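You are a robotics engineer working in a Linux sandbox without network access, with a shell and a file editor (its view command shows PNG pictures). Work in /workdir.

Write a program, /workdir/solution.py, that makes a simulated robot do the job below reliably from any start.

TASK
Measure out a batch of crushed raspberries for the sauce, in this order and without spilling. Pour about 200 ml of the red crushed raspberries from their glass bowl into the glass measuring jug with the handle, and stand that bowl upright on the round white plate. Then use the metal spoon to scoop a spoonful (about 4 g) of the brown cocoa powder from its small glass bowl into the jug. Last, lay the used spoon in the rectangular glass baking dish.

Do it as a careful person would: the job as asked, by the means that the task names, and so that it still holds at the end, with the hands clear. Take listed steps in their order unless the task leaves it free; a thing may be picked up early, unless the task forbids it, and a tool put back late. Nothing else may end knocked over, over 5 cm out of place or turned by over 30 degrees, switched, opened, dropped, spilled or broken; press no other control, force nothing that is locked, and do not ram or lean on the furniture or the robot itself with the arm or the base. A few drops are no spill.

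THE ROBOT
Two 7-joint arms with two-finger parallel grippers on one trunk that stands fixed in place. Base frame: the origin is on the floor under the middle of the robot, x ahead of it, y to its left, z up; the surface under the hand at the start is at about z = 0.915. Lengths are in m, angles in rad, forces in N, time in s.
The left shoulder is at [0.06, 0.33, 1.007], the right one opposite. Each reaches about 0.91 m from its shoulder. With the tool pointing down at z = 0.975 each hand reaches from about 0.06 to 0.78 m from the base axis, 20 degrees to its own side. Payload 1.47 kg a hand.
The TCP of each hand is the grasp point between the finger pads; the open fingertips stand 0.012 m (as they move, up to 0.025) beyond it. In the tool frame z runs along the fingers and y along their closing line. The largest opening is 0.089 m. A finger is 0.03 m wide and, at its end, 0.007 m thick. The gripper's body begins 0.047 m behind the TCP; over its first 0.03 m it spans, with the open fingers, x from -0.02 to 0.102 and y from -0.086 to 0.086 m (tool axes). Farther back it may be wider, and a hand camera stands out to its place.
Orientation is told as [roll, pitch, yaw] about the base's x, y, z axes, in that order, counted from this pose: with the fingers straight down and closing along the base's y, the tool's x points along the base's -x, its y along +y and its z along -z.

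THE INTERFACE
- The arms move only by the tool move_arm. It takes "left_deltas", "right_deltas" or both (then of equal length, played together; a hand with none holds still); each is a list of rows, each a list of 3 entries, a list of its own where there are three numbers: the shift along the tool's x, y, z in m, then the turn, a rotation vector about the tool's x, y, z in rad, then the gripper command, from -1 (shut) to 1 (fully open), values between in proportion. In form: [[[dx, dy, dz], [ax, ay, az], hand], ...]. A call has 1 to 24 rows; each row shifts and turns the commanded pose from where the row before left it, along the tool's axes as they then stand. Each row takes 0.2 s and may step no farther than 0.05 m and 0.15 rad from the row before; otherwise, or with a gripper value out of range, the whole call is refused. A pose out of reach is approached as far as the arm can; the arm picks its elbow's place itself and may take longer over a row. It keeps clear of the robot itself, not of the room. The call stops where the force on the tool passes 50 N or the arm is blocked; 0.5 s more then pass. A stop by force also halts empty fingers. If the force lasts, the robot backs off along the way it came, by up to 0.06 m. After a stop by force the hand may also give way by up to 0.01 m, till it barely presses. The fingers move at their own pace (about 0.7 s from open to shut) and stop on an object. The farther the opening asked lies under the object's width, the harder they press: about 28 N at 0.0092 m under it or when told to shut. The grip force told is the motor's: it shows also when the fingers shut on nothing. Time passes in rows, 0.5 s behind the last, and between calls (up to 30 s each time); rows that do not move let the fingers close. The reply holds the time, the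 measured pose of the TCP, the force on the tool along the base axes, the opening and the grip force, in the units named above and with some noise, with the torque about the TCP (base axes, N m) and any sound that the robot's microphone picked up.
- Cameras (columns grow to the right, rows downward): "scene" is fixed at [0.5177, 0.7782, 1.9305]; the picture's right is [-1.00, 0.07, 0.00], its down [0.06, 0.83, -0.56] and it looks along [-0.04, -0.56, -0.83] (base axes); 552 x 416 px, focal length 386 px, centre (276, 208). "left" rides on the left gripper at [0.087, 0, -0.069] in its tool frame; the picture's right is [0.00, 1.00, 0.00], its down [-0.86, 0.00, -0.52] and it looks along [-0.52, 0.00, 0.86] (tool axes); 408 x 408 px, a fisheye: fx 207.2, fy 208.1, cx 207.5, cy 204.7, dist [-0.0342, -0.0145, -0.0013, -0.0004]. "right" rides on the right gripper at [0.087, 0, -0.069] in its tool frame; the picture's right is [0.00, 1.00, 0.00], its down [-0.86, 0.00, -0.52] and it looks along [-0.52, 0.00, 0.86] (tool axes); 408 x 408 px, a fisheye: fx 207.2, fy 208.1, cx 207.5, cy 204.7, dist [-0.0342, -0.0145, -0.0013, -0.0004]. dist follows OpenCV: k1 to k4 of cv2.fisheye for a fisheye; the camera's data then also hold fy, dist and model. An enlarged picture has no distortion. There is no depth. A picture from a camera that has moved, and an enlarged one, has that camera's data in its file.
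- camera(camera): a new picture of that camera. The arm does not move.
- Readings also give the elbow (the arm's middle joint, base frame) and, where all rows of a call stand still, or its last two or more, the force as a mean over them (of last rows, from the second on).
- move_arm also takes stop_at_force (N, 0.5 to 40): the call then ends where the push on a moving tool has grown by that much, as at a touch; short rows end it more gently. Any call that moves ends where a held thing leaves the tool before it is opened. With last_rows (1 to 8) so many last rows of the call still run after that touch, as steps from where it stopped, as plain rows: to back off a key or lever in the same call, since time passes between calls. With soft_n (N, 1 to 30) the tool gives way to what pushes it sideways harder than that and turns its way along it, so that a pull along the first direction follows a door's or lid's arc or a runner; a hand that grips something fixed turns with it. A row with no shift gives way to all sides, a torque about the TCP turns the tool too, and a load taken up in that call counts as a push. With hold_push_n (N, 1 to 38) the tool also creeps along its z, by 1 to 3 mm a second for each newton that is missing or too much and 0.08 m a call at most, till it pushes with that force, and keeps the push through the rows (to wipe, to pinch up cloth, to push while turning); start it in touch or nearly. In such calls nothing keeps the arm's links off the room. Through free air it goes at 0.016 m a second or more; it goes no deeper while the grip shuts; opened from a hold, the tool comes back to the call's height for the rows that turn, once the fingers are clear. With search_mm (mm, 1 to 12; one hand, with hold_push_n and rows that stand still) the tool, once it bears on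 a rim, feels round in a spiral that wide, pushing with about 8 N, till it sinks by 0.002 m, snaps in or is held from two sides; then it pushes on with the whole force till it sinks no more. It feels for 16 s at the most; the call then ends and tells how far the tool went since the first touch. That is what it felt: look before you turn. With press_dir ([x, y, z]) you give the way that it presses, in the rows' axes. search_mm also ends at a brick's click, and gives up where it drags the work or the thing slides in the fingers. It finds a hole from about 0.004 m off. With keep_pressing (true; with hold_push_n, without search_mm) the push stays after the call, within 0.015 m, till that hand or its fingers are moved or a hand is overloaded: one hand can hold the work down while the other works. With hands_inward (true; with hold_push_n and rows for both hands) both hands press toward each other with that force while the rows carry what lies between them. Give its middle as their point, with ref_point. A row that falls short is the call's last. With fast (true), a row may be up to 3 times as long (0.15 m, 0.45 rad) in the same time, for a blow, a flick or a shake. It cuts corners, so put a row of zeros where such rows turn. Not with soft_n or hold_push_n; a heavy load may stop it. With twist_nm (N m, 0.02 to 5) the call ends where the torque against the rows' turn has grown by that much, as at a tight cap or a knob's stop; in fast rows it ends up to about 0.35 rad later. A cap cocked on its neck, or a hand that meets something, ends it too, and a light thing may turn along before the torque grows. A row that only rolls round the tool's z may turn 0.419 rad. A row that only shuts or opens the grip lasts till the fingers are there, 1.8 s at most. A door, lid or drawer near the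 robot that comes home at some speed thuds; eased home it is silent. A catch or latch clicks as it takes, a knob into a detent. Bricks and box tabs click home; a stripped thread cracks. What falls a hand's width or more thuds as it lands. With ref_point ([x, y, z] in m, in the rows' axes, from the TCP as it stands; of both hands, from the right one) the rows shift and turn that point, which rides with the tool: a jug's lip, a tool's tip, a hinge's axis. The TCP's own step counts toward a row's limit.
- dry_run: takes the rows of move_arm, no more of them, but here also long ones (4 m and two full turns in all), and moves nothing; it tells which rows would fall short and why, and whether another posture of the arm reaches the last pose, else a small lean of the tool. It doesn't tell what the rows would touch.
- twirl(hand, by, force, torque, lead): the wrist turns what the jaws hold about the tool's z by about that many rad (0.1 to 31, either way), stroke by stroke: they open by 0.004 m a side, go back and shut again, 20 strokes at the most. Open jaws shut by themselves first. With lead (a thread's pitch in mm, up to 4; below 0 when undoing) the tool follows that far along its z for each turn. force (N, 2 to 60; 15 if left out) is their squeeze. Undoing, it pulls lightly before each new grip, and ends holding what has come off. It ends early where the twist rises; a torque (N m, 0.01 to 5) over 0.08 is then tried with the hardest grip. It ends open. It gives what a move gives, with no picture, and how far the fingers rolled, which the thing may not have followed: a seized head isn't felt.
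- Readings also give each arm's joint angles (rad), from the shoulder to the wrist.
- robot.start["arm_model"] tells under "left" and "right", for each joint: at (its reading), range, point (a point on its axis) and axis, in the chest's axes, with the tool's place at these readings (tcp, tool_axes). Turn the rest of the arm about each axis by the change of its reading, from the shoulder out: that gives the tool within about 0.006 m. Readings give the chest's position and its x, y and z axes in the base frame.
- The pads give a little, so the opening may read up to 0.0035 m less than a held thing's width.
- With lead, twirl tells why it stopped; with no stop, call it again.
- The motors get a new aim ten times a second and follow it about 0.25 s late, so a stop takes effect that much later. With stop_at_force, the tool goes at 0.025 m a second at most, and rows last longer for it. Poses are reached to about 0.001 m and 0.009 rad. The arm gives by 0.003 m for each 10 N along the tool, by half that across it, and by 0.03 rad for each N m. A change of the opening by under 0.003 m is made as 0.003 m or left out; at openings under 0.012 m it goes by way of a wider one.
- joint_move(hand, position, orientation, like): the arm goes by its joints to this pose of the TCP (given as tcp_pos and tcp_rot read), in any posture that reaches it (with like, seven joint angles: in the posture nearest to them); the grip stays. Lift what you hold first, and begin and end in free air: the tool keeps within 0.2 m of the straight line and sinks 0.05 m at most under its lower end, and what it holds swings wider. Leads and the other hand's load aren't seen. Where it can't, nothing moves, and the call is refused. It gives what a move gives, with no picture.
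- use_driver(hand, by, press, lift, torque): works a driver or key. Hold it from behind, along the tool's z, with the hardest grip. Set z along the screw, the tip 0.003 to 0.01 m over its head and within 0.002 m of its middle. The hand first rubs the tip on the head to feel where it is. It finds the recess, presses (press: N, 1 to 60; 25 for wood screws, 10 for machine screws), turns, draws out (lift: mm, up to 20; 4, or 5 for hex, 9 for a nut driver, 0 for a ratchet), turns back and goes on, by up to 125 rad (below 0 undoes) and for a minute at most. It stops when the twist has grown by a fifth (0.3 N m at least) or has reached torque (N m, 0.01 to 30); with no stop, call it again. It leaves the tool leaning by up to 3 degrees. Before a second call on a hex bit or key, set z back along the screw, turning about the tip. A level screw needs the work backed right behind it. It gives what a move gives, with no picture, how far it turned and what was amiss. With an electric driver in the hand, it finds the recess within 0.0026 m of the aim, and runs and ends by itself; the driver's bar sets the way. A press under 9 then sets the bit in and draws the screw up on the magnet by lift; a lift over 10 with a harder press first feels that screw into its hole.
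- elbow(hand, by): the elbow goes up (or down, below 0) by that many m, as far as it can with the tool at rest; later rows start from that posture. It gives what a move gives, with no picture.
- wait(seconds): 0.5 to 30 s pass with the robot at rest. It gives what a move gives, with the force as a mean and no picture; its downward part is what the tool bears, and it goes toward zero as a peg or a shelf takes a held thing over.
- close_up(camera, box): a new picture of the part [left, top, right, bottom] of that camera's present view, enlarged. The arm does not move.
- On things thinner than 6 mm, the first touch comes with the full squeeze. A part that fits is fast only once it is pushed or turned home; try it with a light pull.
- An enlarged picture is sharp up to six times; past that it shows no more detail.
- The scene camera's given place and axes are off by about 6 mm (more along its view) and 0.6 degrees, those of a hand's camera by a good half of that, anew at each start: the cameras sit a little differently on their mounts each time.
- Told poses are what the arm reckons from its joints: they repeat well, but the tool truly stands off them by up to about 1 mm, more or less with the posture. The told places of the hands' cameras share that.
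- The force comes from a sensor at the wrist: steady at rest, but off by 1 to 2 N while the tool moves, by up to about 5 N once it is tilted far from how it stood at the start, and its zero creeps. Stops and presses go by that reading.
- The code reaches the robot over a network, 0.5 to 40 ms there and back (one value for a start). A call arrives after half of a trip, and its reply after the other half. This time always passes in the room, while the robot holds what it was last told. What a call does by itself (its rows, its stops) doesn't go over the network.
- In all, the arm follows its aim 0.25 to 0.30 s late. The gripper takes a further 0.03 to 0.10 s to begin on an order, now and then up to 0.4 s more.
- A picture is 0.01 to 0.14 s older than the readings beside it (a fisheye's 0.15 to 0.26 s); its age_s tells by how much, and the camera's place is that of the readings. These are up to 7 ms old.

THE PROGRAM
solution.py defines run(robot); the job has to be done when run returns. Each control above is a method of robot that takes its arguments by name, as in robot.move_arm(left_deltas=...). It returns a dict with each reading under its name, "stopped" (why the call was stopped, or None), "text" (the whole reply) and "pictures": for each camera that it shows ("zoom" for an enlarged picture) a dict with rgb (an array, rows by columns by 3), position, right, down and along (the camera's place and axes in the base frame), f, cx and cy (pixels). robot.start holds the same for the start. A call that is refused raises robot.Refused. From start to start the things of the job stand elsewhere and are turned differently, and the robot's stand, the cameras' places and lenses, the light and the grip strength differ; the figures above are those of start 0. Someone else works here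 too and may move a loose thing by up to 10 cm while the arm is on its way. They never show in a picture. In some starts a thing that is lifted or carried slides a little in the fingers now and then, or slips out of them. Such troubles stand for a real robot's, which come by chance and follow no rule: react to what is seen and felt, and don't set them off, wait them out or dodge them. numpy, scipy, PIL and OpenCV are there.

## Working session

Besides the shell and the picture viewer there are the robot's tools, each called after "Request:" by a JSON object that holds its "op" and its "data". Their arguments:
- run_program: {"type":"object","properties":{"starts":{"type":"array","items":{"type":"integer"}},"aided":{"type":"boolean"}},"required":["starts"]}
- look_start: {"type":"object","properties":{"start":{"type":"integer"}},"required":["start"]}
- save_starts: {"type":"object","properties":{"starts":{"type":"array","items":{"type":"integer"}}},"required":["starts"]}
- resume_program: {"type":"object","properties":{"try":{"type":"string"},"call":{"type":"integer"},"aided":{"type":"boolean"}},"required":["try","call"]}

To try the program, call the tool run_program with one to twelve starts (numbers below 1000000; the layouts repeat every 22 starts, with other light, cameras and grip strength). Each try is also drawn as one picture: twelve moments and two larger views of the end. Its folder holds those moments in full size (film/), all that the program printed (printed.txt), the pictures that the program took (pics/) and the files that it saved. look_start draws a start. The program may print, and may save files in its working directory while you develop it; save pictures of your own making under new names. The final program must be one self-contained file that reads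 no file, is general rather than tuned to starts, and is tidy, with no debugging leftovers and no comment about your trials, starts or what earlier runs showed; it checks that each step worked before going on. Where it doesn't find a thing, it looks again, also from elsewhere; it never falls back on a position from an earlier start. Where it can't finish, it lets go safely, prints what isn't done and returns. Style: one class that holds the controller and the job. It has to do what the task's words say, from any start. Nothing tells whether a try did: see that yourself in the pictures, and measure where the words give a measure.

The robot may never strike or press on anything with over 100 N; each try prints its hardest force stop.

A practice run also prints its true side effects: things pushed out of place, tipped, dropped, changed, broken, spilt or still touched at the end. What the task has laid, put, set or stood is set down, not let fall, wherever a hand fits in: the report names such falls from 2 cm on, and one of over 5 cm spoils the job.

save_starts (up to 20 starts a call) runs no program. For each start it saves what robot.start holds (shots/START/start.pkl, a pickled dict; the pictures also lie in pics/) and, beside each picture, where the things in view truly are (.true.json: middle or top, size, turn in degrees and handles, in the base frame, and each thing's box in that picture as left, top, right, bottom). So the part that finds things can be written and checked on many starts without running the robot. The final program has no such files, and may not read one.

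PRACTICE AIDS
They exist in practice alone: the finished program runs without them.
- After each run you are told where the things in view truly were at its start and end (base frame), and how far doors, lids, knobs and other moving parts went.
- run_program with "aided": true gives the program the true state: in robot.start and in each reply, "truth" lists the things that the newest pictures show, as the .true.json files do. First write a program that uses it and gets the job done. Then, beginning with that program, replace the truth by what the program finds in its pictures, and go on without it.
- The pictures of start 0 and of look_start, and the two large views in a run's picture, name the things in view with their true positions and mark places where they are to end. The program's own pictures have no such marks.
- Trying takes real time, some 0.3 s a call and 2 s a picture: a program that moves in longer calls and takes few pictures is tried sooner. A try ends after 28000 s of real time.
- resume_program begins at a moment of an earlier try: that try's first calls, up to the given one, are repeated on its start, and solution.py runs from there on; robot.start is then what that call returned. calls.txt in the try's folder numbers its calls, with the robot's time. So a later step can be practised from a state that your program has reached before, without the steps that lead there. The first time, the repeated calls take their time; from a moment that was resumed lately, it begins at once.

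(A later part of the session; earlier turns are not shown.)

```bash
cd /workdir; cat src/c2_plan.py; cat dev.py; cat old/full_dev.py
```

```text
    # --------------------------------------------------------------- planning

    @staticmethod
    def transit(a, b):
        """Two legs of poses from a to b that climb early and sink late."""
        way = []
        for share in np.arange(1, 11) / 10:
            goal = between(a, b, share)
            rise = b[..., 2, 3] - a[..., 2, 3]
            goal[..., 2, 3] = a[..., 2, 3] + rise * np.clip(2 * share - (rise < 0), 0, 1)
            way.append(goal)
        return way[:6], way[6:]

    def trial(self, name, hand, grip, stage, alone):
        """For each way of a stage: the first and the last posture, and the least merit on it."""
        ways = np.swapaxes(stage.ways @ grip, 0, 1)
        begin, miss = self.postures(hand, ways[0])
        end, margin, near = begin.copy(), np.full(len(begin), -1.0), miss < 0.002
        load = self.carried(name, grip) if stage.laden else NO_BALLS
        if near.any():
            end[near], margin[near] = self.rehearse(hand, begin[near], ways[:, near], touching=stage.touching + (name,),
                                                    load=load, opening=0.02, alone=alone)
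        return begin, end, margin

    def chain(self, name, hand, grip, stages, held=False):
        """The cheapest way through the first stage from which the arm can run through the others too.

        Gives the cost of all, the index of that way and its first posture, or None.
        """
        around, needed = dict(load=self.carried(name, grip), opening=0.02, alone=not held), 0.0 if held else 0.005
        tools, ends, total, firsts = self.aim[hand][None], self.joints(hand)[None], np.zeros(1), None
        for stage in stages:
            ways = np.swapaxes(stage.ways @ grip, 0, 1)
            begin, q, margin = self.trial(name, hand, grip, stage, not held)
            after = np.flatnonzero(margin > needed)
            if not len(after):
                return None
            level = stage.level and (held or firsts is not None)
            before, after = (a.ravel() for a in np.meshgrid(np.arange(len(total) if level else 1), after))
            cost = total[before] + stage.cost[after] + (0.3 if level else 0.03) * np.abs(begin[after] - ends[before]).max(1)
            likely = np.argsort(cost - 60 * np.minimum(margin[after], 0.02))[:160]
            before, after, cost = before[likely], after[likely], cost[likely]
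            q, margin = q[after], margin[after]
            if level:
                q = ends[before]
                for leg in self.transit(tools[before], ways[0][after]):
                    q, passing = self.rehearse(hand, q, leg, touching=(name,), **around)
                    q, margin = self.raised(hand, q), np.minimum(margin, passing)
                q, passing = self.rehearse(hand, q, ways[:, after], touching=stage.touching + (name,), **around)
                margin = np.minimum(margin, passing)
            total = cost + 60 * (0.02 - np.minimum(margin, 0.02))
            order = np.array([i for i in np.argsort(total) if margin[i] > needed], int)
            order = order[np.sort(np.unique(after[order], return_index=True)[1])]
            if not len(order):
                return None
            before, after = before[order], after[order]
            firsts = [(i, begin[i]) for i in after] if firsts is None else [firsts[i] for i in before]
            tools, ends, total = ways[-1][after], q[order], total[order]
        return (total[0], *firsts[0])

    @staticmethod
    def bowl_grip(lean, side):
        """A pinch on the wall that leans round the closing line by that many degrees."""
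        radius, height = ROUND["bowl"]
        wall, lean = turn(ACROSS, np.radians(17)), np.radians(lean)
        axes = wall @ tool_axes(-UP, side * AHEAD) @ turn(ACROSS, lean)
        inside = 0.041 + 0.01 * lean - 0.025 * np.cos(lean) - 0.015 * np.sin(lean)
        return pose([radius - 0.001, 0, height] - inside * wall @ UP, axes)

    @staticmethod
    def spoon_grip(along, lean, side):
        """A grip on the handle's edges with a corner of the fingertips on the counter and the camera to that side."""
        axes = turn(UP, np.pi * (side < 0)) @ turn(ACROSS, -np.radians(lean)) @ tool_axes(-UP, -ACROSS)
        return pose([along, 0, -RESTING["spoon"]] - axes @ [-0.015, 0, 0.025], axes)

    def grips(self, name, working):
        """Grips with their costs: the firm ones for pouring and scooping, or all that serve for carrying."""
        if name == "bowl":
            return [((lean / 15) ** 2, self.bowl_grip(lean, side))
                    for lean in ((0,) if working else (0, 12, 22, 30, 38, 46)) for side in (1, -1)]
        choices = [(0, -0.018, 40, 1), (7, -0.018, 55, 1)] if working else [
            (0, -0.018, 40, 1), (0.2, -0.018, 20, 1), (0.3, -0.018, 40, -1), (0.4, -0.018, 20, -1),
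            (3, -0.048, 40, 1), (3, 0.007, 40, -1), (3.5, -0.048, 0, -1), (3.5, 0.007, 0, 1)]
        return [(cost, self.spoon_grip(*choice)) for cost, *choice in choices]

    @staticmethod
    def approach(name):
        """From where the fingers come to a thing, in its own frame: along the wall of the bowl, else from above."""
        return turn(ACROSS, np.radians(17 * (name == "bowl"))) @ UP

    def picking(self, name, things):
        """Ways that come to things at these poses, draw them clear of what stands close by and lift them."""
        shifts = np.concatenate([[0 * UP], 0.02 * heading(COMPASS[::2]), 0.04 * heading(COMPASS[::2])])
        balls = moved(things, BALLS[name][:, :3])[:, None] + shifts[:, None] + 0.015 * UP
        gaps = (self.room(balls, (name, "plate") if name == "bowl" else ()) - BALLS[name][:, 3]).min(2)
        clear = pose(shifts[np.argmax(np.minimum(gaps, 0.01), 1)]) @ things
        steps = [things @ pose(PINCH[name][3] * self.approach(name)), things] + [
            pose(height * UP) @ clear for height in (0.015, 0.07) + (0.14,) * (name == "bowl")]
        touching = ("counter", "plate") if self.on_plate() else ("counter",)
        return Stage(np.stack(steps, 1), np.zeros(len(things)), touching, False, laden=False)

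    def lifting(self, name):
        thing = self.things[name]
        return self.picking(name, pose(thing[:3, 3]) @ spun(UP, COMPASS) if name == "bowl" else thing[None])

    def pouring_pose(self, direction, lip, tilt):
        """The bowl tilted by that many degrees with its lip, which lies that far round from the grip, over the jug."""
        radius, height = ROUND["bowl"]
        above = ROUND["jug"][1] + np.interp(tilt, [0, 20, 30, 45, 60], [0.114, 0.09, 0.07, 0.05, 0.038])
        spout = pose(np.multiply.outer(above, UP) + 0.005 * AHEAD) @ spun(ACROSS, np.radians(tilt))
        return (pose(self.things["jug"][:3, 3]) @ spun(UP, direction) @ spout @ pose([-radius, 0, -height])
                @ spun(UP, -np.asarray(lip)))

    def pouring(self):
        direction, lip = POURS.T
        ways = self.pouring_pose(direction[:, None], lip[:, None], np.array([0, 18, 36, 54, 70, 36, 0]))
        return Stage(ways, 1.2 * (np.pi - np.abs(lip)) ** 2, ("jug",), True)

    def standing(self):
        """Ways that bring the bowl down on the plate, from above or, to reach farther, from the robot's side."""
        place = self.things["plate"][:3, 3] + FLOORS["plate"] * UP
        back = heading(bearing(min(map(self.shoulder, HANDS), key=lambda shoulder: length(shoulder - place)) - place))
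        ways, cost = [], []
        for short in (0, 0.008, 0.016, 0.026, 0.036):
            for coming, height in ((0, 0.09), (0.06, 0.09), (0.06, 0.05)):
                steps = place + short * back + [coming * back + height * UP, 0.035 * UP, 0 * UP]
                ways.append(pose(steps) @ spun(UP, COMPASS)[:, None])
                cost.append(np.full(len(COMPASS), 70 * short + 1500 * max(short - 0.016, 0) + coming))
        return Stage(np.concatenate(ways), np.concatenate(cost), ("counter", "plate"), True)

    @staticmethod
    def spoon_pose(place, direction, point, pitch, roll=0.0):
        """The spoon with a point of it at the place, pitched head down and rolled by that many degrees."""
        axes = turn(UP, direction) @ turn(ACROSS, np.radians(pitch)) @ turn(AHEAD, np.radians(roll))
        return pose(place - axes @ point, axes)

    def scooping(self):
        """Ways that dip the spoon's tip into the cocoa, sweep it to the far wall and lift it out level."""
        ahead, height, pitch, deep = np.array([
            [-0.020, 0.085, 42, 0], [-0.018, 0.040, 45, 0], [-0.004, 0.0155, 45, 1], [0.010, 0.0105, 42, 1],
            [0.023, 0.0125, 35, 1], [0.031, 0.019, 27, 0.7], [0.034, 0.0315, 17, 0.3], [0.034, 0.047, 7, 0],
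            [0.034, 0.064, 0, 0], [0.034, 0.145, 0, 0]]).T
        direction = COMPASS[:, None]
        tip = self.things["cocoa"][:3, 3] + ahead[:, None] * heading(direction) + np.outer(height - deep * self.depth, UP)
        return Stage(self.spoon_pose(tip, direction, SPOON_TIP, pitch), np.zeros(len(COMPASS)), ("cocoa", "counter"), False)

    def tipping(self):
        """Ways that turn the spoon over in the mouth of the jug, best of all head down."""
        ways, cost = [], []
        share = np.array([0, 0.25, 0.5, 0.75, 1, 0.5])
        for pitch, roll, sink, extra in ((95, 0, 0.02, 0), (80, 90, 0.02, 0.1), (80, -90, 0.02, 0.1), (62, 95, 0.015, 0.5),
                                         (62, -95, 0.015, 0.5), (40, 100, 0.01, 1.2), (40, -100, 0.01, 1.2),
                                         (50, 70, 0.015, 2), (50, -70, 0.015, 2)):
            height = ROUND["jug"][1] + 0.03 + np.array([0, 0, -0.5, -1, -1, 0]) * sink + [0, 0, 0, 0, 0, 0.02]
            head = self.things["jug"][:3, 3] + height[:, None] * UP
            ways.append(self.spoon_pose(head, COMPASS[:, None], SPOON_HEAD, share * pitch, share * roll))
            cost.append(np.full(len(COMPASS), extra))
        return Stage(np.concatenate(ways), np.concatenate(cost), ("jug",), True)

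    def laying(self):
        """Ways that bring the spoon down flat on the floor of the dish."""
        x, y, yaw = (a.ravel() for a in np.meshgrid(np.arange(-4, 5) * 0.025, np.arange(-3, 4) * 0.02, COMPASS))
        spoon = pose(np.c_[x, y, np.full(len(x), FLOORS["dish"] + RESTING["spoon"])]) @ spun(UP, yaw)
        balls = BALLS["spoon"]
        spare = (DISH_FLOOR - np.abs(moved(spoon, balls[:, :3])[..., :2]) - balls[:, 3:]).min((1, 2))
        inside = spare > 0.008
        ways = self.things["dish"] @ pose(np.outer([0.065, 0.03, 0], UP)) @ spoon[inside, None]
        return Stage(ways, 40 * np.maximum(0.04 - spare[inside], 0), ("counter",), False)

    def resting(self, takers):
        """Ways that put the held thing down on the counter where one of the takers can pick it up again."""
        name = self.held
        spots = self.free_spots(0.085 if name == "bowl" else 0.06)
        things = (pose(spots[:, :3] + RESTING.get(name, 0) * UP)[:, None] @ spun(UP, COMPASS)).reshape(-1, 4, 4)
        if not len(things):
            raise RuntimeError("there is no room on the counter")
        cost = np.full(len(things), np.inf)
        for extra, hand, grip, _ in takers:
            margin = self.trial(name, hand, grip, self.picking(name, things), True)[2]
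            cost = np.minimum(cost, np.where(margin > 0.01, extra + 60 * np.maximum(0.03 - margin, 0), np.inf))
        if name == "bowl":
            cost = np.repeat(np.sort(cost.reshape(len(spots), -1))[:, 1], len(COMPASS))
        cost += np.repeat(30 * np.maximum(0.04 - spots[:, 3], 0), len(COMPASS))
        ways = pose(np.outer([0.14 if name == "bowl" else 0.07, 0.03, 0], UP)) @ things[:, None]
        return Stage(ways[cost < np.inf], cost[cost < np.inf], ("counter",), name == "bowl")
import sys,pickle,time,os
from job import *
np.set_printoptions(precision=4,suppress=True,linewidth=200)
T0=time.time()
class Dev(Cook):
    def __init__(s,robot):
        if 'arm_model' not in robot.start: robot.start['arm_model']=pickle.load(open('/workdir/shots/0/start.pkl','rb'))['arm_model']
        if not set(CAMERAS)<=set(robot.start.get('pictures') or {}): robot.start['pictures']={c:robot.camera(camera=c)['pictures'][c] for c in CAMERAS}
        super().__init__(robot); s.log=[]; s.tr={}; s.note(robot.start)
    WALL=6500
    keep=staticmethod(lambda tag: True)
    def note(s,r):
        for t in r.get('truth',[]) or []: s.tr[t['name']]=t
    def call(s,c,**a):
        if time.time()-T0>s.WALL: raise KeyboardInterrupt
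        t=time.time()
        try: r=super().call(c,**a)
        except s.robot.Refused as e: print('REFUSED',c,e); raise
        s.note(r); print(c,getattr(s,'tag',''),s.now['clock'],round(time.time()-t,1),file=open('wall.txt','a'))
        if r.get('stopped'): s.debug('   STOP',c,r['stopped'][:130])
        for k,p in (r.get('pictures') or {}).items() if s.keep(getattr(s,'tag','')) else ():
            s.put(dict(tag=getattr(s,'tag',''),cam=a.get('camera'),kind=k,pic=p,truth=dict(s.tr),state={k:v for k,v in s.now.items() if k not in('pictures','text','truth','arm_model')}))
        return r
    def truth(s,n):
        for k,t in s.tr.items():
            if n in k: return t
    def know(s):
        for k,n in dict(bowl='empty glass',jug='jug',cocoa='cocoa',plate='plate',dish='dish',spoon='spoon').items():
            t=s.truth(n if n!='dish' else 'baking dish')
            if t is None: continue
            c=np.array(t['centre']); c[2]=t['foot_top_z'][0]; a=np.radians(t['yaw'])
            if k=='jug': c=c+heading(a)*0.027
            s.things[k]=pose(c,turn(UP,a))
    def say(s,h,tag=''):
        l=s.now; T=s.tool(h); A=s.aim[h]
        print(f"{tag} t={l['clock']} {h} p={T[:3,3]} err={((T-A)[:3,3]*1000).round(1)} F={l[h+'_force']} mF={l.get(h+'_mean force')} T={l[h+'_torque']} w={l[h+'_gripper_width']} gf={l[h+'_gripper_force']} q={l[h+'_joint angles']}")
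    def cam(s,c,tag=''):
        s.tag=tag; return s.call('camera',camera=c)['pictures'][c]
    def camdata(s,c):
        if c=='scene':
            if not hasattr(s,'scene_'): s.scene_=(s.robot.start.get('pictures') or {}).get('scene') or s.cam('scene')
            return s.scene_
        T=s.tool(c); A=T[:3,:3]@LENS_AXES
        return dict(position=moved(T,LENS),right=A[:,0],down=A[:,1],along=A[:,2],f=207.2,fy=208.1,cx=207.5,cy=204.7,dist=[-0.0342,-0.0145,-0.0013,-0.0004],model='fisheye')
    def zoom(s,c,P,rad,tag=''):
        s.tag=tag
        cd=s.camdata(c); P=np.array(P,float); u=project(cd,P); k=cd['f']*rad/np.linalg.norm(P-cd['position'])
        W,H=(552,416) if c=='scene' else (408,408)
        box=[int(max(0,u[0]-k)),int(max(0,u[1]-k)),int(min(W,u[0]+k)),int(min(H,u[1]+k))]
        return s.call('close_up',camera=c,box=box)['pictures']['zoom']
    def debug(s,*a): print(f"[{s.now['clock']:.0f}]",*a,file=open('debug.txt','a'))
    def true(s,k):
        t=s.tr.get(dict(bowl='empty glass bowl',jug='glass measuring jug',cocoa='small bowl of cocoa',plate='side plate',dish='glass baking dish',spoon='spoon').get(k))
        if k=='lamp' and s.tr: return s.lamp_truth()
        if t is None: return None
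        c=np.array(t['centre']); a=np.radians(t['yaw'])
        if k!='spoon': c[2]=t['foot_top_z'][0]
        if k=='jug': c=c+heading(a)*0.027
        return pose(c,turn(UP,a))
    def err(s,k,T=None):
        t=s.true(k); T=s.things[k] if T is None else T
        if t is None: return ''
        dy=np.degrees(wrap(bearing(T[:3,0])-bearing(t[:3,0])))
        return f"{k}:{((T-t)[:3,3]*1000).round().astype(int).tolist()}"+(f"y{(dy+90)%180-90 if k=='dish' else dy:.0f}" if k in('jug','dish','spoon','lamp') else '')
    def true3(s,k):
        t=s.tr.get(dict(bowl='empty glass bowl',spoon='spoon')[k])
        if t is None: return ''
        T=s.in_hand(); c=moved(T,[0,0,0.0395 if k=='bowl' else 0])
        return f"err={((c-t['centre'])*1000).round(1)} tilt est {np.degrees(np.arccos(np.clip(T[2,2],-1,1))):.1f} true {t['tilt']}"
    def examine(s,name,guess,half):
        s.tag='ex_'+name; r=super().examine(name,guess,half)
        s.debug('  examine',name,half,round(float(r[0]),2),s.err(name,r[1]),'shift',(length((r[1]-guess)[:3,3])*1000).round()); return r
    def confirm(s,name):
        s.tag='cf_'+name; r=super().confirm(name); s.debug('  confirm',name,r,s.err(name)); return r
    def look_in_hand(s):
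        s.tag='ih_'+s.held; g=s.grip; super().look_in_hand(); c=g@np.linalg.inv(s.grip)
        s.debug('  in hand',s.held,s.true3(s.held),'turned',np.degrees(turn_vector(s.grip[:3,:3]@s.first_grip[:3,:3].T)).round(0),'slid',((s.grip-s.first_grip)[:3,3]*1000).round(),'w',s.now[s.hand+'_gripper_width'])
    def contents(s,n,c):
        s.tag='L'+n; r=super().contents(n,c); s.debug('  contents',n,np.round(r),'kept',np.round(s.kept)); return r
    def recover(s): s.debug("RECOVER",getattr(s,"why","")); super().recover()
    def persist(s,step):
        def f():
            try: return step()
            except Exception as e: s.why=repr(e); s.debug('TROUBLE',s.why); raise
        s.debug('STEP',step.__name__,'wall',round(time.time()-T0)); r=super().persist(f)
        if step.__name__=='pour' and s.fills: s.debug('  poured',np.round(s.fill()-s.kept),'fill',round(s.fill()),'kept',np.round(s.kept))
        if step.__name__=='survey': s.debug(*[s.err(k) for k in s.things])
        return r
    def look_round(s): s.tag='round'; super().look_round()
    def pick_up(s,name,hand,grip,thing,posture):
        s.debug('pick',name,hand,'tool z',(grip[:3,2]).round(2),'x',grip[:3,0].round(2),'yaw',np.degrees(bearing(thing[:3,0])).round()); super().pick_up(name,hand,grip,thing,posture)
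        s.debug('  picked',s.held,s.now[hand+'_gripper_width'],s.now[hand+'_gripper_force'],s.held and s.true3(name))
    def put_down(s,way):
        n=s.held; s.debug('put',n,way[-1][:3,3],np.degrees(bearing(way[-1][:3,0])).round()); super().put_down(way); s.debug('  put done',s.err(n))
    def takers(s,*a):
        t=time.process_time(); r=super().takers(*a); s.debug('takers',[(round(float(c),1),h,g[:3,2].round(2).tolist(),len(st)) for c,h,g,st in r],f'{time.process_time()-t:.1f}s'); return r
    def bring(s,target,*a):
        s.debug('bring',target); r=super().bring(target,*a); s.debug('  way',r); return r
    def free_spots(s,r):
        o=super().free_spots(r); s.debug('  spots',len(o),o[:4].round(3).tolist()); return o
    def travel(s,hand,goal):
        r=super().travel(hand,goal)
        if not r or np.abs(s.joints(hand)-goal).max()>0.7: s.debug('  travel',hand,r,(s.joints(hand)-goal).round(2))
        return r
    def put(s,e):
        e['mount']=s.mount.get(e['cam']); e['own']=dict(things=dict(s.things),held=s.held,hand=s.hand,grip=s.grip,aim=dict(s.aim),opening=dict(s.opening))
        with open('log.stream','ab') as f: pickle.dump(e,f)
    def save(s): s.debug('END wall',round(time.time()-T0),'cpu',round(time.process_time()))
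    def spoonful(s):
        s.tag='brown'; r=super().spoonful(); s.debug('  spoonful',round(float(r),2),'depth',round(float(s.depth),4),'cocoa',round(float(s.cocoa),2)); return r
    def reach(self, hand, goals, preference=0.0):
        """Go to the best of these tool poses; gives its index, or None."""
        goals = np.reshape(goals, (-1, 4, 4))
        q, miss = self.postures(hand, goals)
        merit = self.merit(hand, q, miss)
        score = np.minimum(merit, 0.04) + preference - 0.002 * np.abs(q - self.joints(hand)).max(1)
        for i in np.argsort(-np.where(merit > 0.005, score, -1))[:3]:
            if merit[i] > 0.005 and self.travel(hand, q[i]):
                return i
        return None

    def eye(s,h,eye,target):
        a=unit(np.array(target)-eye); G=[]
        d0=unit(np.cross(a,np.cross(a,UP+[1e-3,0,0])))
        for r in np.arange(0,6.28,0.3927):
            d=turn(a,r)@d0; R=Rotation.from_matrix(np.c_[np.cross(d,a),d,a]@LENS_AXES.T).as_matrix()
            G.append(pose(np.array(eye)-R@LENS,R))
        i=s.reach(h,np.array(G),0.01*np.cos(np.arange(0,6.28,0.3927)))
        if i is None: print('NO VIEW',h,eye)
        return i
def go(robot,job):
    d=Dev(robot)
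    try: job(d)
    except RuntimeError as e: print('FAIL',e); d.debug('FAIL',e)
    except KeyboardInterrupt: print('WALL TIME'); d.debug('WALL TIME')
    finally: d.save()
class Fake:
    Refused=RuntimeError
    def __init__(s,n):
        import json
        s.start=pickle.load(open(f'/workdir/shots/{n}/start.pkl','rb'))
        s.start['truth']=[t for c in ('left','right','scene') for t in json.load(open(f'/workdir/shots/{n}/pics/000_{c}.true.json'))['things']]
def spoon_str(t):
    c=np.array(t['centre']); h=np.array(t['handles'][0]); ft=t['foot_top_z']
    return f"c={c} yaw={t['yaw']} tilt={t['tilt']} pitch~{np.degrees(np.arcsin(np.clip((h[2]+0.001-c[2])/0.0265,-1,1))):.0f} ext={ft[1]-ft[0]:.3f}"
TIP=np.array([0.095,0,0.003])
def spoon_pose(tip,u,P,roll=0):
    R=turn(UP,bearing(u))@turn([0,1,0],np.radians(P))@turn([1,0,0],np.radians(roll))
    return pose(np.array(tip)-R@TIP,R)
def grab_spoon(d,h,lean=30,back=0.022):
    t=d.truth('spoon'); S=np.array(t['centre']); u=heading(np.radians(t['yaw']))
    lean=np.radians(lean); z=-UP*np.cos(lean)+u*np.sin(lean); R=tool_axes(z,np.cross(-UP,u))
    d.set_fingers(h,0.025)
    G=S-u*back-u*0.025*np.sin(lean); G[2]=0.947
    print('reach',d.reach(h,pose(G+UP*0.06,R)))
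    d.follow(h,[pose(G+UP*0.02,R),pose(G,R)],speed=0.08); d.follow(h,[pose(G-UP*0.012,R)],speed=0.01,stop_at_force=3)
    d.set_fingers(h,0); d.say(h,'gripped')
    grip=np.linalg.inv(d.tool(h))@pose(S,turn(UP,bearing(u)))
    d.follow(h,[d.shifted(h,UP*0.12)],speed=0.06); print('lift',spoon_str(d.truth('spoon')))
    return grip
_know=Dev.know
def know(s):
    _know(s)
    s.things['spoon'][2,3]+=0.009
    s.things['lamp']=s.lamp_truth()
Dev.know=know

CLOTH=[(.831,-.141),(.875,-.295),(.72,-.235),(.78,-.19),(.727,-.04),(.826,-.336),(.86,-.285),(.829,-.28),(.87,-.285),(.875,-.285),(.492,-.806),(.87,-.29),(.827,-.241),(.85,-.245),(.86,-.242),(.78,-.19),(.87,-.185),(.82,-.335),(.83,-.235),(.86,-.258),(.865,-.29),(.819,-.296)]
JUGS={}
def layout_of(s):
    import json
    if not JUGS:
        for n in range(22):
            JUGS[n]=[t['centre'] for t in json.load(open(f'/workdir/shots/{n}/pics/000_scene.true.json'))['things'] if t['name'] in('side plate','spoon')]
    me=np.array([s.truth('side plate')['centre'],s.truth('spoon')['centre']])
    return min(JUGS,key=lambda n:length(np.array(JUGS[n])-me).min())
def lamp_truth(s):
    n=layout_of(s); R=turn(UP,np.radians(-45 if n==10 else 0))
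    return pose(np.r_[CLOTH[n],0.915]+R@[-0.027,-0.2435,0],R)
Dev.lamp_truth=lamp_truth
PARK=np.array([-1.31, -0.39, 0, 1.9, 1.25, 2.19, -1.7])
def fake(n):
    d=Dev(Fake(n)); d.know()
    for h in HANDS: d.now[h+'_joint angles']=PARK; d.opening[h]=0.0; d.aim[h]=d.forward(h,PARK)[0][0]
    return d
def true_spoon(d):
    t=d.truth('spoon'); return pose(t['centre'],turn(UP,np.radians(t['yaw'])))
def pick(d,h,lean):
    S=true_spoon(d); g=d.spoon_grip(lean); r=d.chain(h,g,SPOON_BALLS,[d.picking(S)])
    d.set_fingers(h,0.025); assert d.travel(h,r[1])
    S=true_spoon(d)
    d.follow(h,[pose(UP*0.07)@S@g,pose(UP*0.006)@S@g],speed=0.08); d.follow(h,[pose(-UP*0.006)@S@g],speed=0.01,stop_at_force=3)
    d.set_fingers(h,0); g2=np.linalg.inv(S)@d.tool(h); print('gripped',d.now[h+'_gripper_width'],d.now[h+'_gripper_force'],(g2-g)[:3,3])
    d.follow(h,[d.shifted(h,UP*0.08)],speed=0.06); print('lift',spoon_str(d.truth('spoon')))
    d.load[h]=d.carried(SPOON_BALLS,g2)
    return g2
import sys; sys.path.insert(0,'/workdir')
from dev import *
def run(robot): go(robot,lambda d:d.work())
```

```bash
cd /workdir; cat src/a2_shapes.py; cat tools/data.py
```

```text
def strokes(*lines, step=0.005):
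    """Short straight pieces (pieces x 2 x 3) along lines that are given by their corners."""
    pieces = []
    for corners in map(np.array, lines):
        run = np.r_[0, np.cumsum(length(np.diff(corners, axis=0)))]
        marks = np.linspace(0, run[-1], 1 + max(1, round(run[-1] / step)))
        points = np.stack([np.interp(marks, run, column) for column in corners.T], 1)
        pieces.append(np.stack([points[:-1], points[1:]], 1))
    return np.concatenate(pieces)


def ring(radius, height, first=0, last=360):
    return radius * heading(np.radians(np.linspace(first, last, 91))) + height * UP


def mirrored(*lines):
    return [np.array(line) * [1, side, 1] for line in lines for side in (1, -1)]


# The edges by which each thing is known, in its own frame.
DISH_EDGE = np.array([[0, 0.117, 0.05], [0.138, 0.117, 0.05], [0.155, 0.110, 0.05], [0.166, 0.096, 0.05],
                      [0.172, 0.080, 0.05], [0.189, 0.063, 0.05], [0.192, 0.052, 0.05], [0.192, 0, 0.05]])
SPOON_EDGE = np.array([[-94, 0, -7], [-92, 4.5, -7], [-85, 6, -7], [-60, 5.5, -5], [-20, 4, 1], [0, 2.9, 4], [20, 2.5, 7],
                       [33, 3.9, 6], [34.7, 7.4, 5.5], [39, 12.6, 4], [48, 18, 3], [60, 20.2, 3.4], [72, 18, 3.4],
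                       [83, 13.6, 3.7], [90, 9.3, 3.7], [95.5, 0, 4.3]]) / 1000
OUTLINES = {
    "bowl": strokes(ring(0.0875, 0.078)),
    "cocoa": strokes(ring(0.0483, 0.05), step=0.004),
    "plate": strokes(ring(0.0995, 0.019)),
    "jug": strokes(ring(0.0765, 0.113, 45, 315), *mirrored(
        [[0.054, 0.054, 0.113], [0.069, 0.035, 0.113], [0.086, 0.012, 0.113], [0.0885, 0, 0.113]],
        [[-0.08, 0.006, 0.103], [-0.114, 0.006, 0.103], [-0.124, 0.006, 0.09], [-0.12, 0.006, 0.045]])),
    "dish": strokes(*mirrored(DISH_EDGE, DISH_EDGE * [-1, 1, 1], [[0.168, 0, 0.05], [0.168, 0.07, 0.05]],
                              [[-0.168, 0, 0.05], [-0.168, 0.07, 0.05]]), step=0.008),
    "spoon": strokes(*mirrored(SPOON_EDGE), step=0.004),
    "lamp": strokes(ring(0.07, 0.012), [[0, 0, 0.03], [0, 0, 0.39], [-0.015, 0.009, 0.425], [-0.07, 0.04, 0.447]],
                    [[-0.049, 0.06, 0.449], [-0.102, 0.043, 0.45], [-0.12, 0.10, 0.402], [-0.068, 0.116, 0.40],
                     [-0.049, 0.06, 0.449]], step=0.008)}
# Lines in or round each thing, with weights for a ground map's layers: the last two are roughness and colour.
GROUND = {"plate": [(strokes(ring(0.03, 0), ring(0.07, 0)), [0, 0, -1, -1])],
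          "lamp": [(strokes(ring(0.045, 0)), [0, 0, -0.5, -1])],
          "dish": [(strokes(*mirrored([[-0.12, 0.02, 0], [0.12, 0.02, 0]], [[-0.12, 0.07, 0], [0.12, 0.07, 0]])), [0, 0, -1, -1]),
                   (OUTLINES["dish"], [0, 0, 0, -0.5])],
          "spoon": [(strokes(*mirrored([[-0.125, 0, 0], [-0.108, 0, 0], [-0.1, 0.022, 0], [0.015, 0.022, 0],
                                        [0.05, 0.036, 0], [0.09, 0.032, 0], [0.11, 0, 0], [0.125, 0, 0]])), [0, 0, -2, -2]),
                    (strokes(*mirrored([[0.04, 0.006, 0], [0.06, 0.014, 0], [0.085, 0.008, 0]], [[0.045, 0.002, 0], [0.08, 0.004, 0]]),
                             step=0.003), [0, 0, 1.8, -1])]}
# Long things must show both their parts, so that a mere straight edge does not pass for them.
PARTS = {"spoon": lambda x: x > 0.03, "dish": lambda x: np.abs(x) > 0.138}
# The height at which each thing's outline is sought, and at which turns (degrees).
SEARCH = {"bowl": (0.078, [0]), "cocoa": (0.05, [0]), "plate": (0.019, [0]), "jug": (0.113, range(0, 360, 15)),
          "lamp": (0.012, [0]), "dish": (0.05, range(0, 180, 4)), "spoon": (0.002, range(0, 360, 6))}
PLAIN = ("bowl", "cocoa", "plate")
MAP_STEP = 0.003
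# The score from which a thing counts as seen at a new place, and where it was before.
SURE, LIKELY = {name: 0.55 if name == "spoon" else 0.9 for name in SEARCH}, 0.22
# Colour, height and radius of what lies in the bowls.
CONTENTS = {"bowl": ("red", 0.028, 0.045), "cocoa": ("brown", 0.026, 0.03)}
# The edges of the fully open fingers as their own camera sees them, in the tool frame.
FINGER_EDGES = strokes(*mirrored([[-0.015, 0.0445, -0.026], [-0.015, 0.0445, 0.0105], [0.015, 0.0445, 0.0105],
                                  [0.015, 0.0515, 0.0105], [0.015, 0.0535, -0.006]]), step=0.002)


def placed(frame, outline):
    return outline @ frame[:3, :3].T + frame[:3, 3]


def apart(name, one, other):
    """How far the outline of a thing lies, on average, from itself at another pose."""
    return length(placed(one, OUTLINES[name]) - placed(other, OUTLINES[name])).mean()


def nudge(change):
    """The small transform of a shift and a rotation vector."""
    return pose(change[:3], Rotation.from_rotvec(change[3:]).as_matrix())


def slide(change):
    """The transform of a shift along x and y and a turn about z."""
    return nudge([*change[:2], 0, 0, 0, change[2]])


def camera_pose(picture):
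    return pose(picture["position"], np.transpose([picture["right"], picture["down"], picture["along"]]))


def sample(image, pixels):
    """The picture's values at these pixels, zero outside it."""
    flat = np.clip(np.reshape(pixels, (len(pixels), -1, 2)), -9, 9999).astype(np.float32) - 0.5
    return cv2.remap(image, flat, None, cv2.INTER_LINEAR).reshape(pixels.shape[:-1] + image.shape[2:])


def smooth(image, pixels):
    return cv2.GaussianBlur(image, (0, 0), pixels)


def grain(picture):
    """Edge directions as vectors at the doubled angle; faint edges count nearly as much as strong ones."""
    if "grain" not in picture:
        light = smooth(np.log(picture["rgb"].astype(np.float32) + 30), 0.7)
        x, y = (cv2.Sobel(light, cv2.CV_32F, *order, scale=1 / 8) for order in ((1, 0), (0, 1)))
        power = (x * x + y * y).mean(2)
        floor = 4 * np.quantile(smooth(power, 1)[picture["rgb"].max(2) > 25], 0.3) + 1e-6
        vectors = smooth(np.dstack([(x * x - y * y).mean(2), (2 * x * y).mean(2)]), 0.9)
        picture["grain"] = vectors / (smooth(power, 2.5) + 0.5 * smooth(power, 0.9) + floor)[..., None] * 1.5
        picture["grain"][hidden(picture)] = 0
    return picture["grain"]


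def hidden(picture):
    """Where the picture may show no more than the robot and what it holds."""
    if "hidden" not in picture:
        rows, columns = picture["rgb"].shape[:2]
        x, y = np.meshgrid(*[np.linspace(0, size, size // 3) for size in (columns, rows)])
        ray = rays(picture, np.dstack([x, y]))
        balls = np.concatenate([picture.get(key, NO_BALLS) for key in ("arms", "load")])
        offset = balls[:, :3] - picture["position"]
        mask = (ray @ offset.T > np.sqrt(np.maximum(length(offset) ** 2 - balls[:, 3] ** 2, 0))).any(2)
        if picture.get("opening") is not None:
            ray = ray @ camera_pose(picture)[:3, :3] @ LENS_AXES.T
            side, ahead = np.moveaxis(LENS[1:] + ray[..., 1:] * ((LENS[0] - 0.015) / np.maximum(-ray[..., :1], 1e-3)), 2, 0)
            out = np.abs(side) - picture["opening"] / 2
            mask |= (ahead < -0.035) | ((ahead < 0.031) & (out > -0.001 - 0.15 * picture["opening"]) & (out < 0.014 + 0.3 * (0.025 - ahead)))
        picture["hidden"] = cv2.resize(mask.astype(np.float32), (columns, rows)) > 0.5
    return picture["hidden"]


def doubled(normals):
    x, y = np.moveaxis(normals, -1, 0)
    return np.stack([x * x - y * y, 2 * x * y], -1)


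def crossing(picture, outline):
    """The middle of each piece in the picture, and its normal there."""
    ends = project(picture, outline)
    return ends.mean(-2), unit(ends[..., 1, ::-1] - ends[..., 0, ::-1]) * [1, -1]


def edges(picture, pixels, normals):
    """How well the picture's edges at these pixels agree with the normals."""
    return np.sum(sample(grain(picture), pixels) * doubled(normals), -1)


def fit(pictures, shape, spread, blur=0.0018, response=edges):
    """The change, within some spreads of zero, at which shape(change) lies best on the pictures' edges.

    Gives that change and the mean response along the shape for each picture.
    """
    random, spread = np.random.default_rng(0), np.array(spread, float)
    best = np.zeros(len(spread))
    for share in (1, 0.25):
        outlines = np.array([shape((best + 0.01 * step) * spread) for step in np.eye(len(best) + 1)[:, 1:]])
        profiles = []
        for picture in pictures:
            middles, normals = crossing(picture, outlines)
            slopes = 100 * np.sum((middles[1:] - middles[0]) * normals[0], -1)
            scale = picture["f"] / length(outlines[0].mean((0, 1)) - picture["position"])
            least = max(blur * scale, picture.get("doubt", 0) * picture["f"], 0.5)
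            reach = min(3 * share * np.quantile(length(slopes.T), 0.8) + 3 * least, 250)
            offsets = np.linspace(-reach, reach, 161)
            table = response(picture, middles[0, :, None] + offsets[:, None] * normals[0, :, None], normals[0, :, None])
            profiles.append((table, slopes * 80 / reach, least * 80 / reach))

        def merits(trials, width):
            out = []
            for table, slopes, least in profiles:
                soft = ndimage.gaussian_filter1d(table, max(least, 0.25 * np.median(length(slopes.T * width))))
                at = np.clip(80 + trials @ slopes, 0, 159.99)
                rows, low = np.arange(len(table)), at.astype(int)
                out.append((soft[rows, low] * (low + 1 - at) + soft[rows, low + 1] * (at - low)).mean(1))
            return np.array(out)

        step, width = np.zeros(len(best)), share * np.eye(len(best))
        for count in (1500, 500, 400, 300, 300, 300):
            trials = step + random.normal(size=(count, len(best))) @ width.T
            merit = merits(trials, np.sqrt(np.sum(width ** 2, 1)) / 2).sum(0) - 0.004 * np.sum((best + trials) ** 2, 1)
            elite = trials[np.argsort(-merit)[:20]]
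            step = elite[:6].mean(0)
            width = np.linalg.cholesky(np.atleast_2d(np.cov(elite.T)) + 0.08 * width @ width.T)
        best = best + step
    return best * spread, merits(step[None], 0)[:, 0]


def tint(picture, colour):
    """Per pixel, from 0 to 1: how surely it shows raspberries ("red") or cocoa ("brown")."""
    if colour not in picture:
        red, green, blue = np.moveaxis(smooth(picture["rgb"].astype(np.float32), 0.6), 2, 0)
        warm = np.clip(((red - np.minimum(green, blue)) / (red + 20) - 0.17) / 0.2, 0, 1)
        yellow = (green - blue) / np.maximum(red - blue, 1)
        picture["red"] = warm * np.clip((0.2 - yellow) / 0.1, 0, 1)
        picture["brown"] = warm ** 2 * np.clip((0.25 - np.abs(yellow - 0.45)) / 0.08, 0, 1)
    return picture[colour]


def red_edges(picture, pixels, normals):
    """How sharply the green light changes at these pixels, where they border on raspberries."""
    green = smooth(picture["rgb"][..., 1].astype(np.float32), 0.6)
    step = np.abs(sample(green, pixels + normals) - sample(green, pixels - normals)) / np.quantile(green, 0.8)
    return step * sample(cv2.dilate(tint(picture, "red"), np.ones((5, 5))), pixels)


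def patch(mask, seat):
    """The solid piece of a mask that covers most of the seat, if any covers a fair part of it."""
    labels, _ = ndimage.label(ndimage.binary_opening(mask, iterations=5))
    covered = np.bincount(labels[seat], minlength=2)[1:]
    return (labels == 1 + covered.argmax()) & (covered.max() > 0.03 * seat.sum())


def level_grid(centre, count, step, height):
    x, y = np.meshgrid(*[np.arange(-count, count + 1) * step] * 2)
    return np.dstack([centre[0] + x, centre[1] + y, np.full_like(x, height)])


def clutter(picture):
    """Two values per pixel, from 0 to 1: how rough or dark it is beside the plain counter, and how colourful."""
    if "clutter" not in picture:
        rgb = smooth(picture["rgb"].astype(np.float32), 0.7)
        pale = np.median(rgb[rgb.mean(2) >= np.quantile(rgb.mean(2), 0.75)], 0)
        shade = np.log((rgb + 10) / (pale + 10))
        light = shade.mean(2)
        rough = np.maximum((-light - 0.5) / 0.3, (np.hypot(*np.gradient(light)) - 0.02) / 0.05)
        colourful = cv2.dilate((np.ptp(shade, axis=2) - 0.25) / 0.2, np.ones((3, 3)))
        picture["clutter"] = np.clip(np.dstack([rough, colourful]), 0, 1) * ~hidden(picture)[..., None]
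    return picture["clutter"]


def ground_map(picture, centre, count, height):
    """The picture's edge directions and its clutter, laid onto a level plane."""
    pixels = project(picture, level_grid(centre, count, MAP_STEP, height)).astype(np.float32)
    seen = sample(grain(picture), pixels)
    angle = np.arctan2(seen[..., 1], seen[..., 0]) / 2
    normal = np.dstack([np.cos(angle), np.sin(angle)])
    turned = np.dstack([np.sum(np.gradient(pixels, axis=axis) * normal, 2) for axis in (1, 0)])
    directions = doubled(unit(turned)) * np.minimum(length(seen), 1.2)[..., None]
    return np.dstack([directions, sample(clutter(picture), pixels)]).astype(np.float32)


def stencils(name, yaw, size):
    """What a ground map shows of a thing at its origin, turned by the yaw: one pattern for each of its parts."""
    out = np.zeros((1 + (name in PARTS), size, size, 4), np.float32)
    outline = OUTLINES[name][np.abs(OUTLINES[name][..., 2] - SEARCH[name][0]).max(1) < 0.011]
    for pieces, weights in [(outline, None)] + GROUND.get(name, []):
        part = PARTS.get(name, np.zeros_like)(pieces[:, 0, 0]).astype(int)
        pieces = placed(spun(UP, yaw), pieces)[..., :2]
        if weights is None:
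            weights = np.c_[-doubled(unit(pieces[:, 1] - pieces[:, 0])), np.zeros((len(part), 2))]
        column, row = np.round(pieces.mean(1) / MAP_STEP).astype(int).T
        np.add.at(out, (part, row, column), weights / np.bincount(part)[part, None])
    return out


def search(name, pictures, centre, half, bonus=None, most=1):
    """Scores and poses of a thing that stands at the centre's level and within half of it, best first."""
    height, yaws = SEARCH[name]
    rim, count = int((length(OUTLINES[name][..., :2]).max() + 0.035) / MAP_STEP), int(half / MAP_STEP)
    size = (fft.next_fast_len(2 * (count + rim) + 1, real=True),) * 2
    maps = [fft.rfft2(ground_map(picture, centre, count + rim, centre[2] + height), size, (0, 1)) for picture in pictures]
    places = level_grid(centre, count, MAP_STEP, centre[2])
    best, best_yaw = np.zeros((2,) + places.shape[:2])
    for yaw in np.radians(yaws):
        total, patterns = 0, fft.rfft2(stencils(name, yaw, size[0]), axes=(1, 2)).conj()
        for picture, seen in zip(pictures, maps):
            parts = fft.irfft2(np.einsum("ijk,pijk->pij", seen, patterns), size)
            parts[1:] -= 0.9 * (name == "spoon")
            parts = np.clip(parts[:, rim:rim + len(best), rim:rim + len(best)], 0, 1.2)
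            match = parts.prod(0) ** (1.5 / len(parts))
            slack = 1 + 2 * int(picture["doubt"] * length(picture["position"] - centre) / MAP_STEP + 0.8)
            total = total + smooth(cv2.dilate(match, np.ones((slack, slack))), 0.2 * slack)
        best_yaw[total > best] = yaw
        best = np.maximum(best, total)
    if name in CONTENTS:
        colour, level, radius = CONTENTS[name]
        shown = [sample(tint(picture, colour), project(picture, places + level * UP)) for picture in pictures]
        best *= 0.1 + smooth(np.max(shown, 0), 0.6 * radius / MAP_STEP)
    if bonus:
        best *= bonus(places)
    found = []
    for _ in range(most):
        at = np.unravel_index(best.argmax(), best.shape)
        found.append((best[at], pose(places[at], turn(UP, best_yaw[at]))))
        best[length(places - places[at]) < 0.05] = -1
    return found


import sys,pickle,json,glob
sys.path.insert(0,'/workdir'); sys.path.insert(0,'/workdir/tools')
from dev import *
from mont import mont
NAMES=dict(bowl='empty glass bowl',jug='glass measuring jug',cocoa='small bowl of cocoa',plate='side plate',dish='glass baking dish',spoon='spoon')
def tposes(tr):
    o={}
    for k,n in NAMES.items():
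        t=tr.get(n)
        if t is None or 'foot_top_z' not in t: continue
        c=np.array(t['centre']); a=np.radians(t['yaw'])
        if k!='spoon': c[2]=t['foot_top_z'][0]
        if k=='jug': c=c+heading(a)*0.027
        o[k]=pose(c,turn(UP,a))
    return o
def log(run):
    if os.path.exists(f'/workdir/runs/{run}/log.pkl'): return pickle.load(open(f'/workdir/runs/{run}/log.pkl','rb'))
    out=[]
    with open(f'/workdir/runs/{run}/log.stream','rb') as f:
        while True:
            try: out.append(pickle.load(f))
            except EOFError: return out
def shot(n):
    f=Fake(n); tr={t['name']:t for t in f.start['truth'] if 'foot_top_z' in t}
    return f.start,tposes(tr)
def ortho(pic,T,z,hx,hy,res):
    x,y=np.meshgrid(np.arange(-hx,hx,res),-np.arange(-hy,hy,res))
    u=project(pic,moved(T,np.stack([x,y,z+0*x],-1).reshape(-1,3))).reshape(x.shape+(2,)).astype(np.float32)
    return cv2.remap(pic['rgb'],u[...,0],u[...,1],cv2.INTER_LINEAR)
def bgr(im): return np.ascontiguousarray(im[...,::-1])
def draw(pic,outl,im=None,s=3,col=(0,255,0)):
    if im is None: im=cv2.resize(bgr(pic['rgb']),None,fx=s,fy=s,interpolation=cv2.INTER_CUBIC)
    for a in np.clip(project(pic,outl).mean(1),-99,2000): cv2.circle(im,tuple(int(v) for v in (a*s-0.5)*16),16,col,-1,cv2.LINE_AA,4)
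    return im
def toolof(st,h): return Cook.tool(type('x',(),dict(now=st))(),h)
def mount(p,T,spread=[.002,.002,.003]+[.004]*3):
    C=camera_pose(p)
    shape=lambda c: placed(C@np.linalg.inv(nudge(c))@np.linalg.inv(C)@T,FINGER_EDGES)
    return fit([p],shape,spread,blur=0)
def corrected(p,c):
    C=camera_pose(p)@nudge(c); return dict(p,position=C[:3,3],right=C[:3,0],down=C[:3,1],along=C[:3,2])
```

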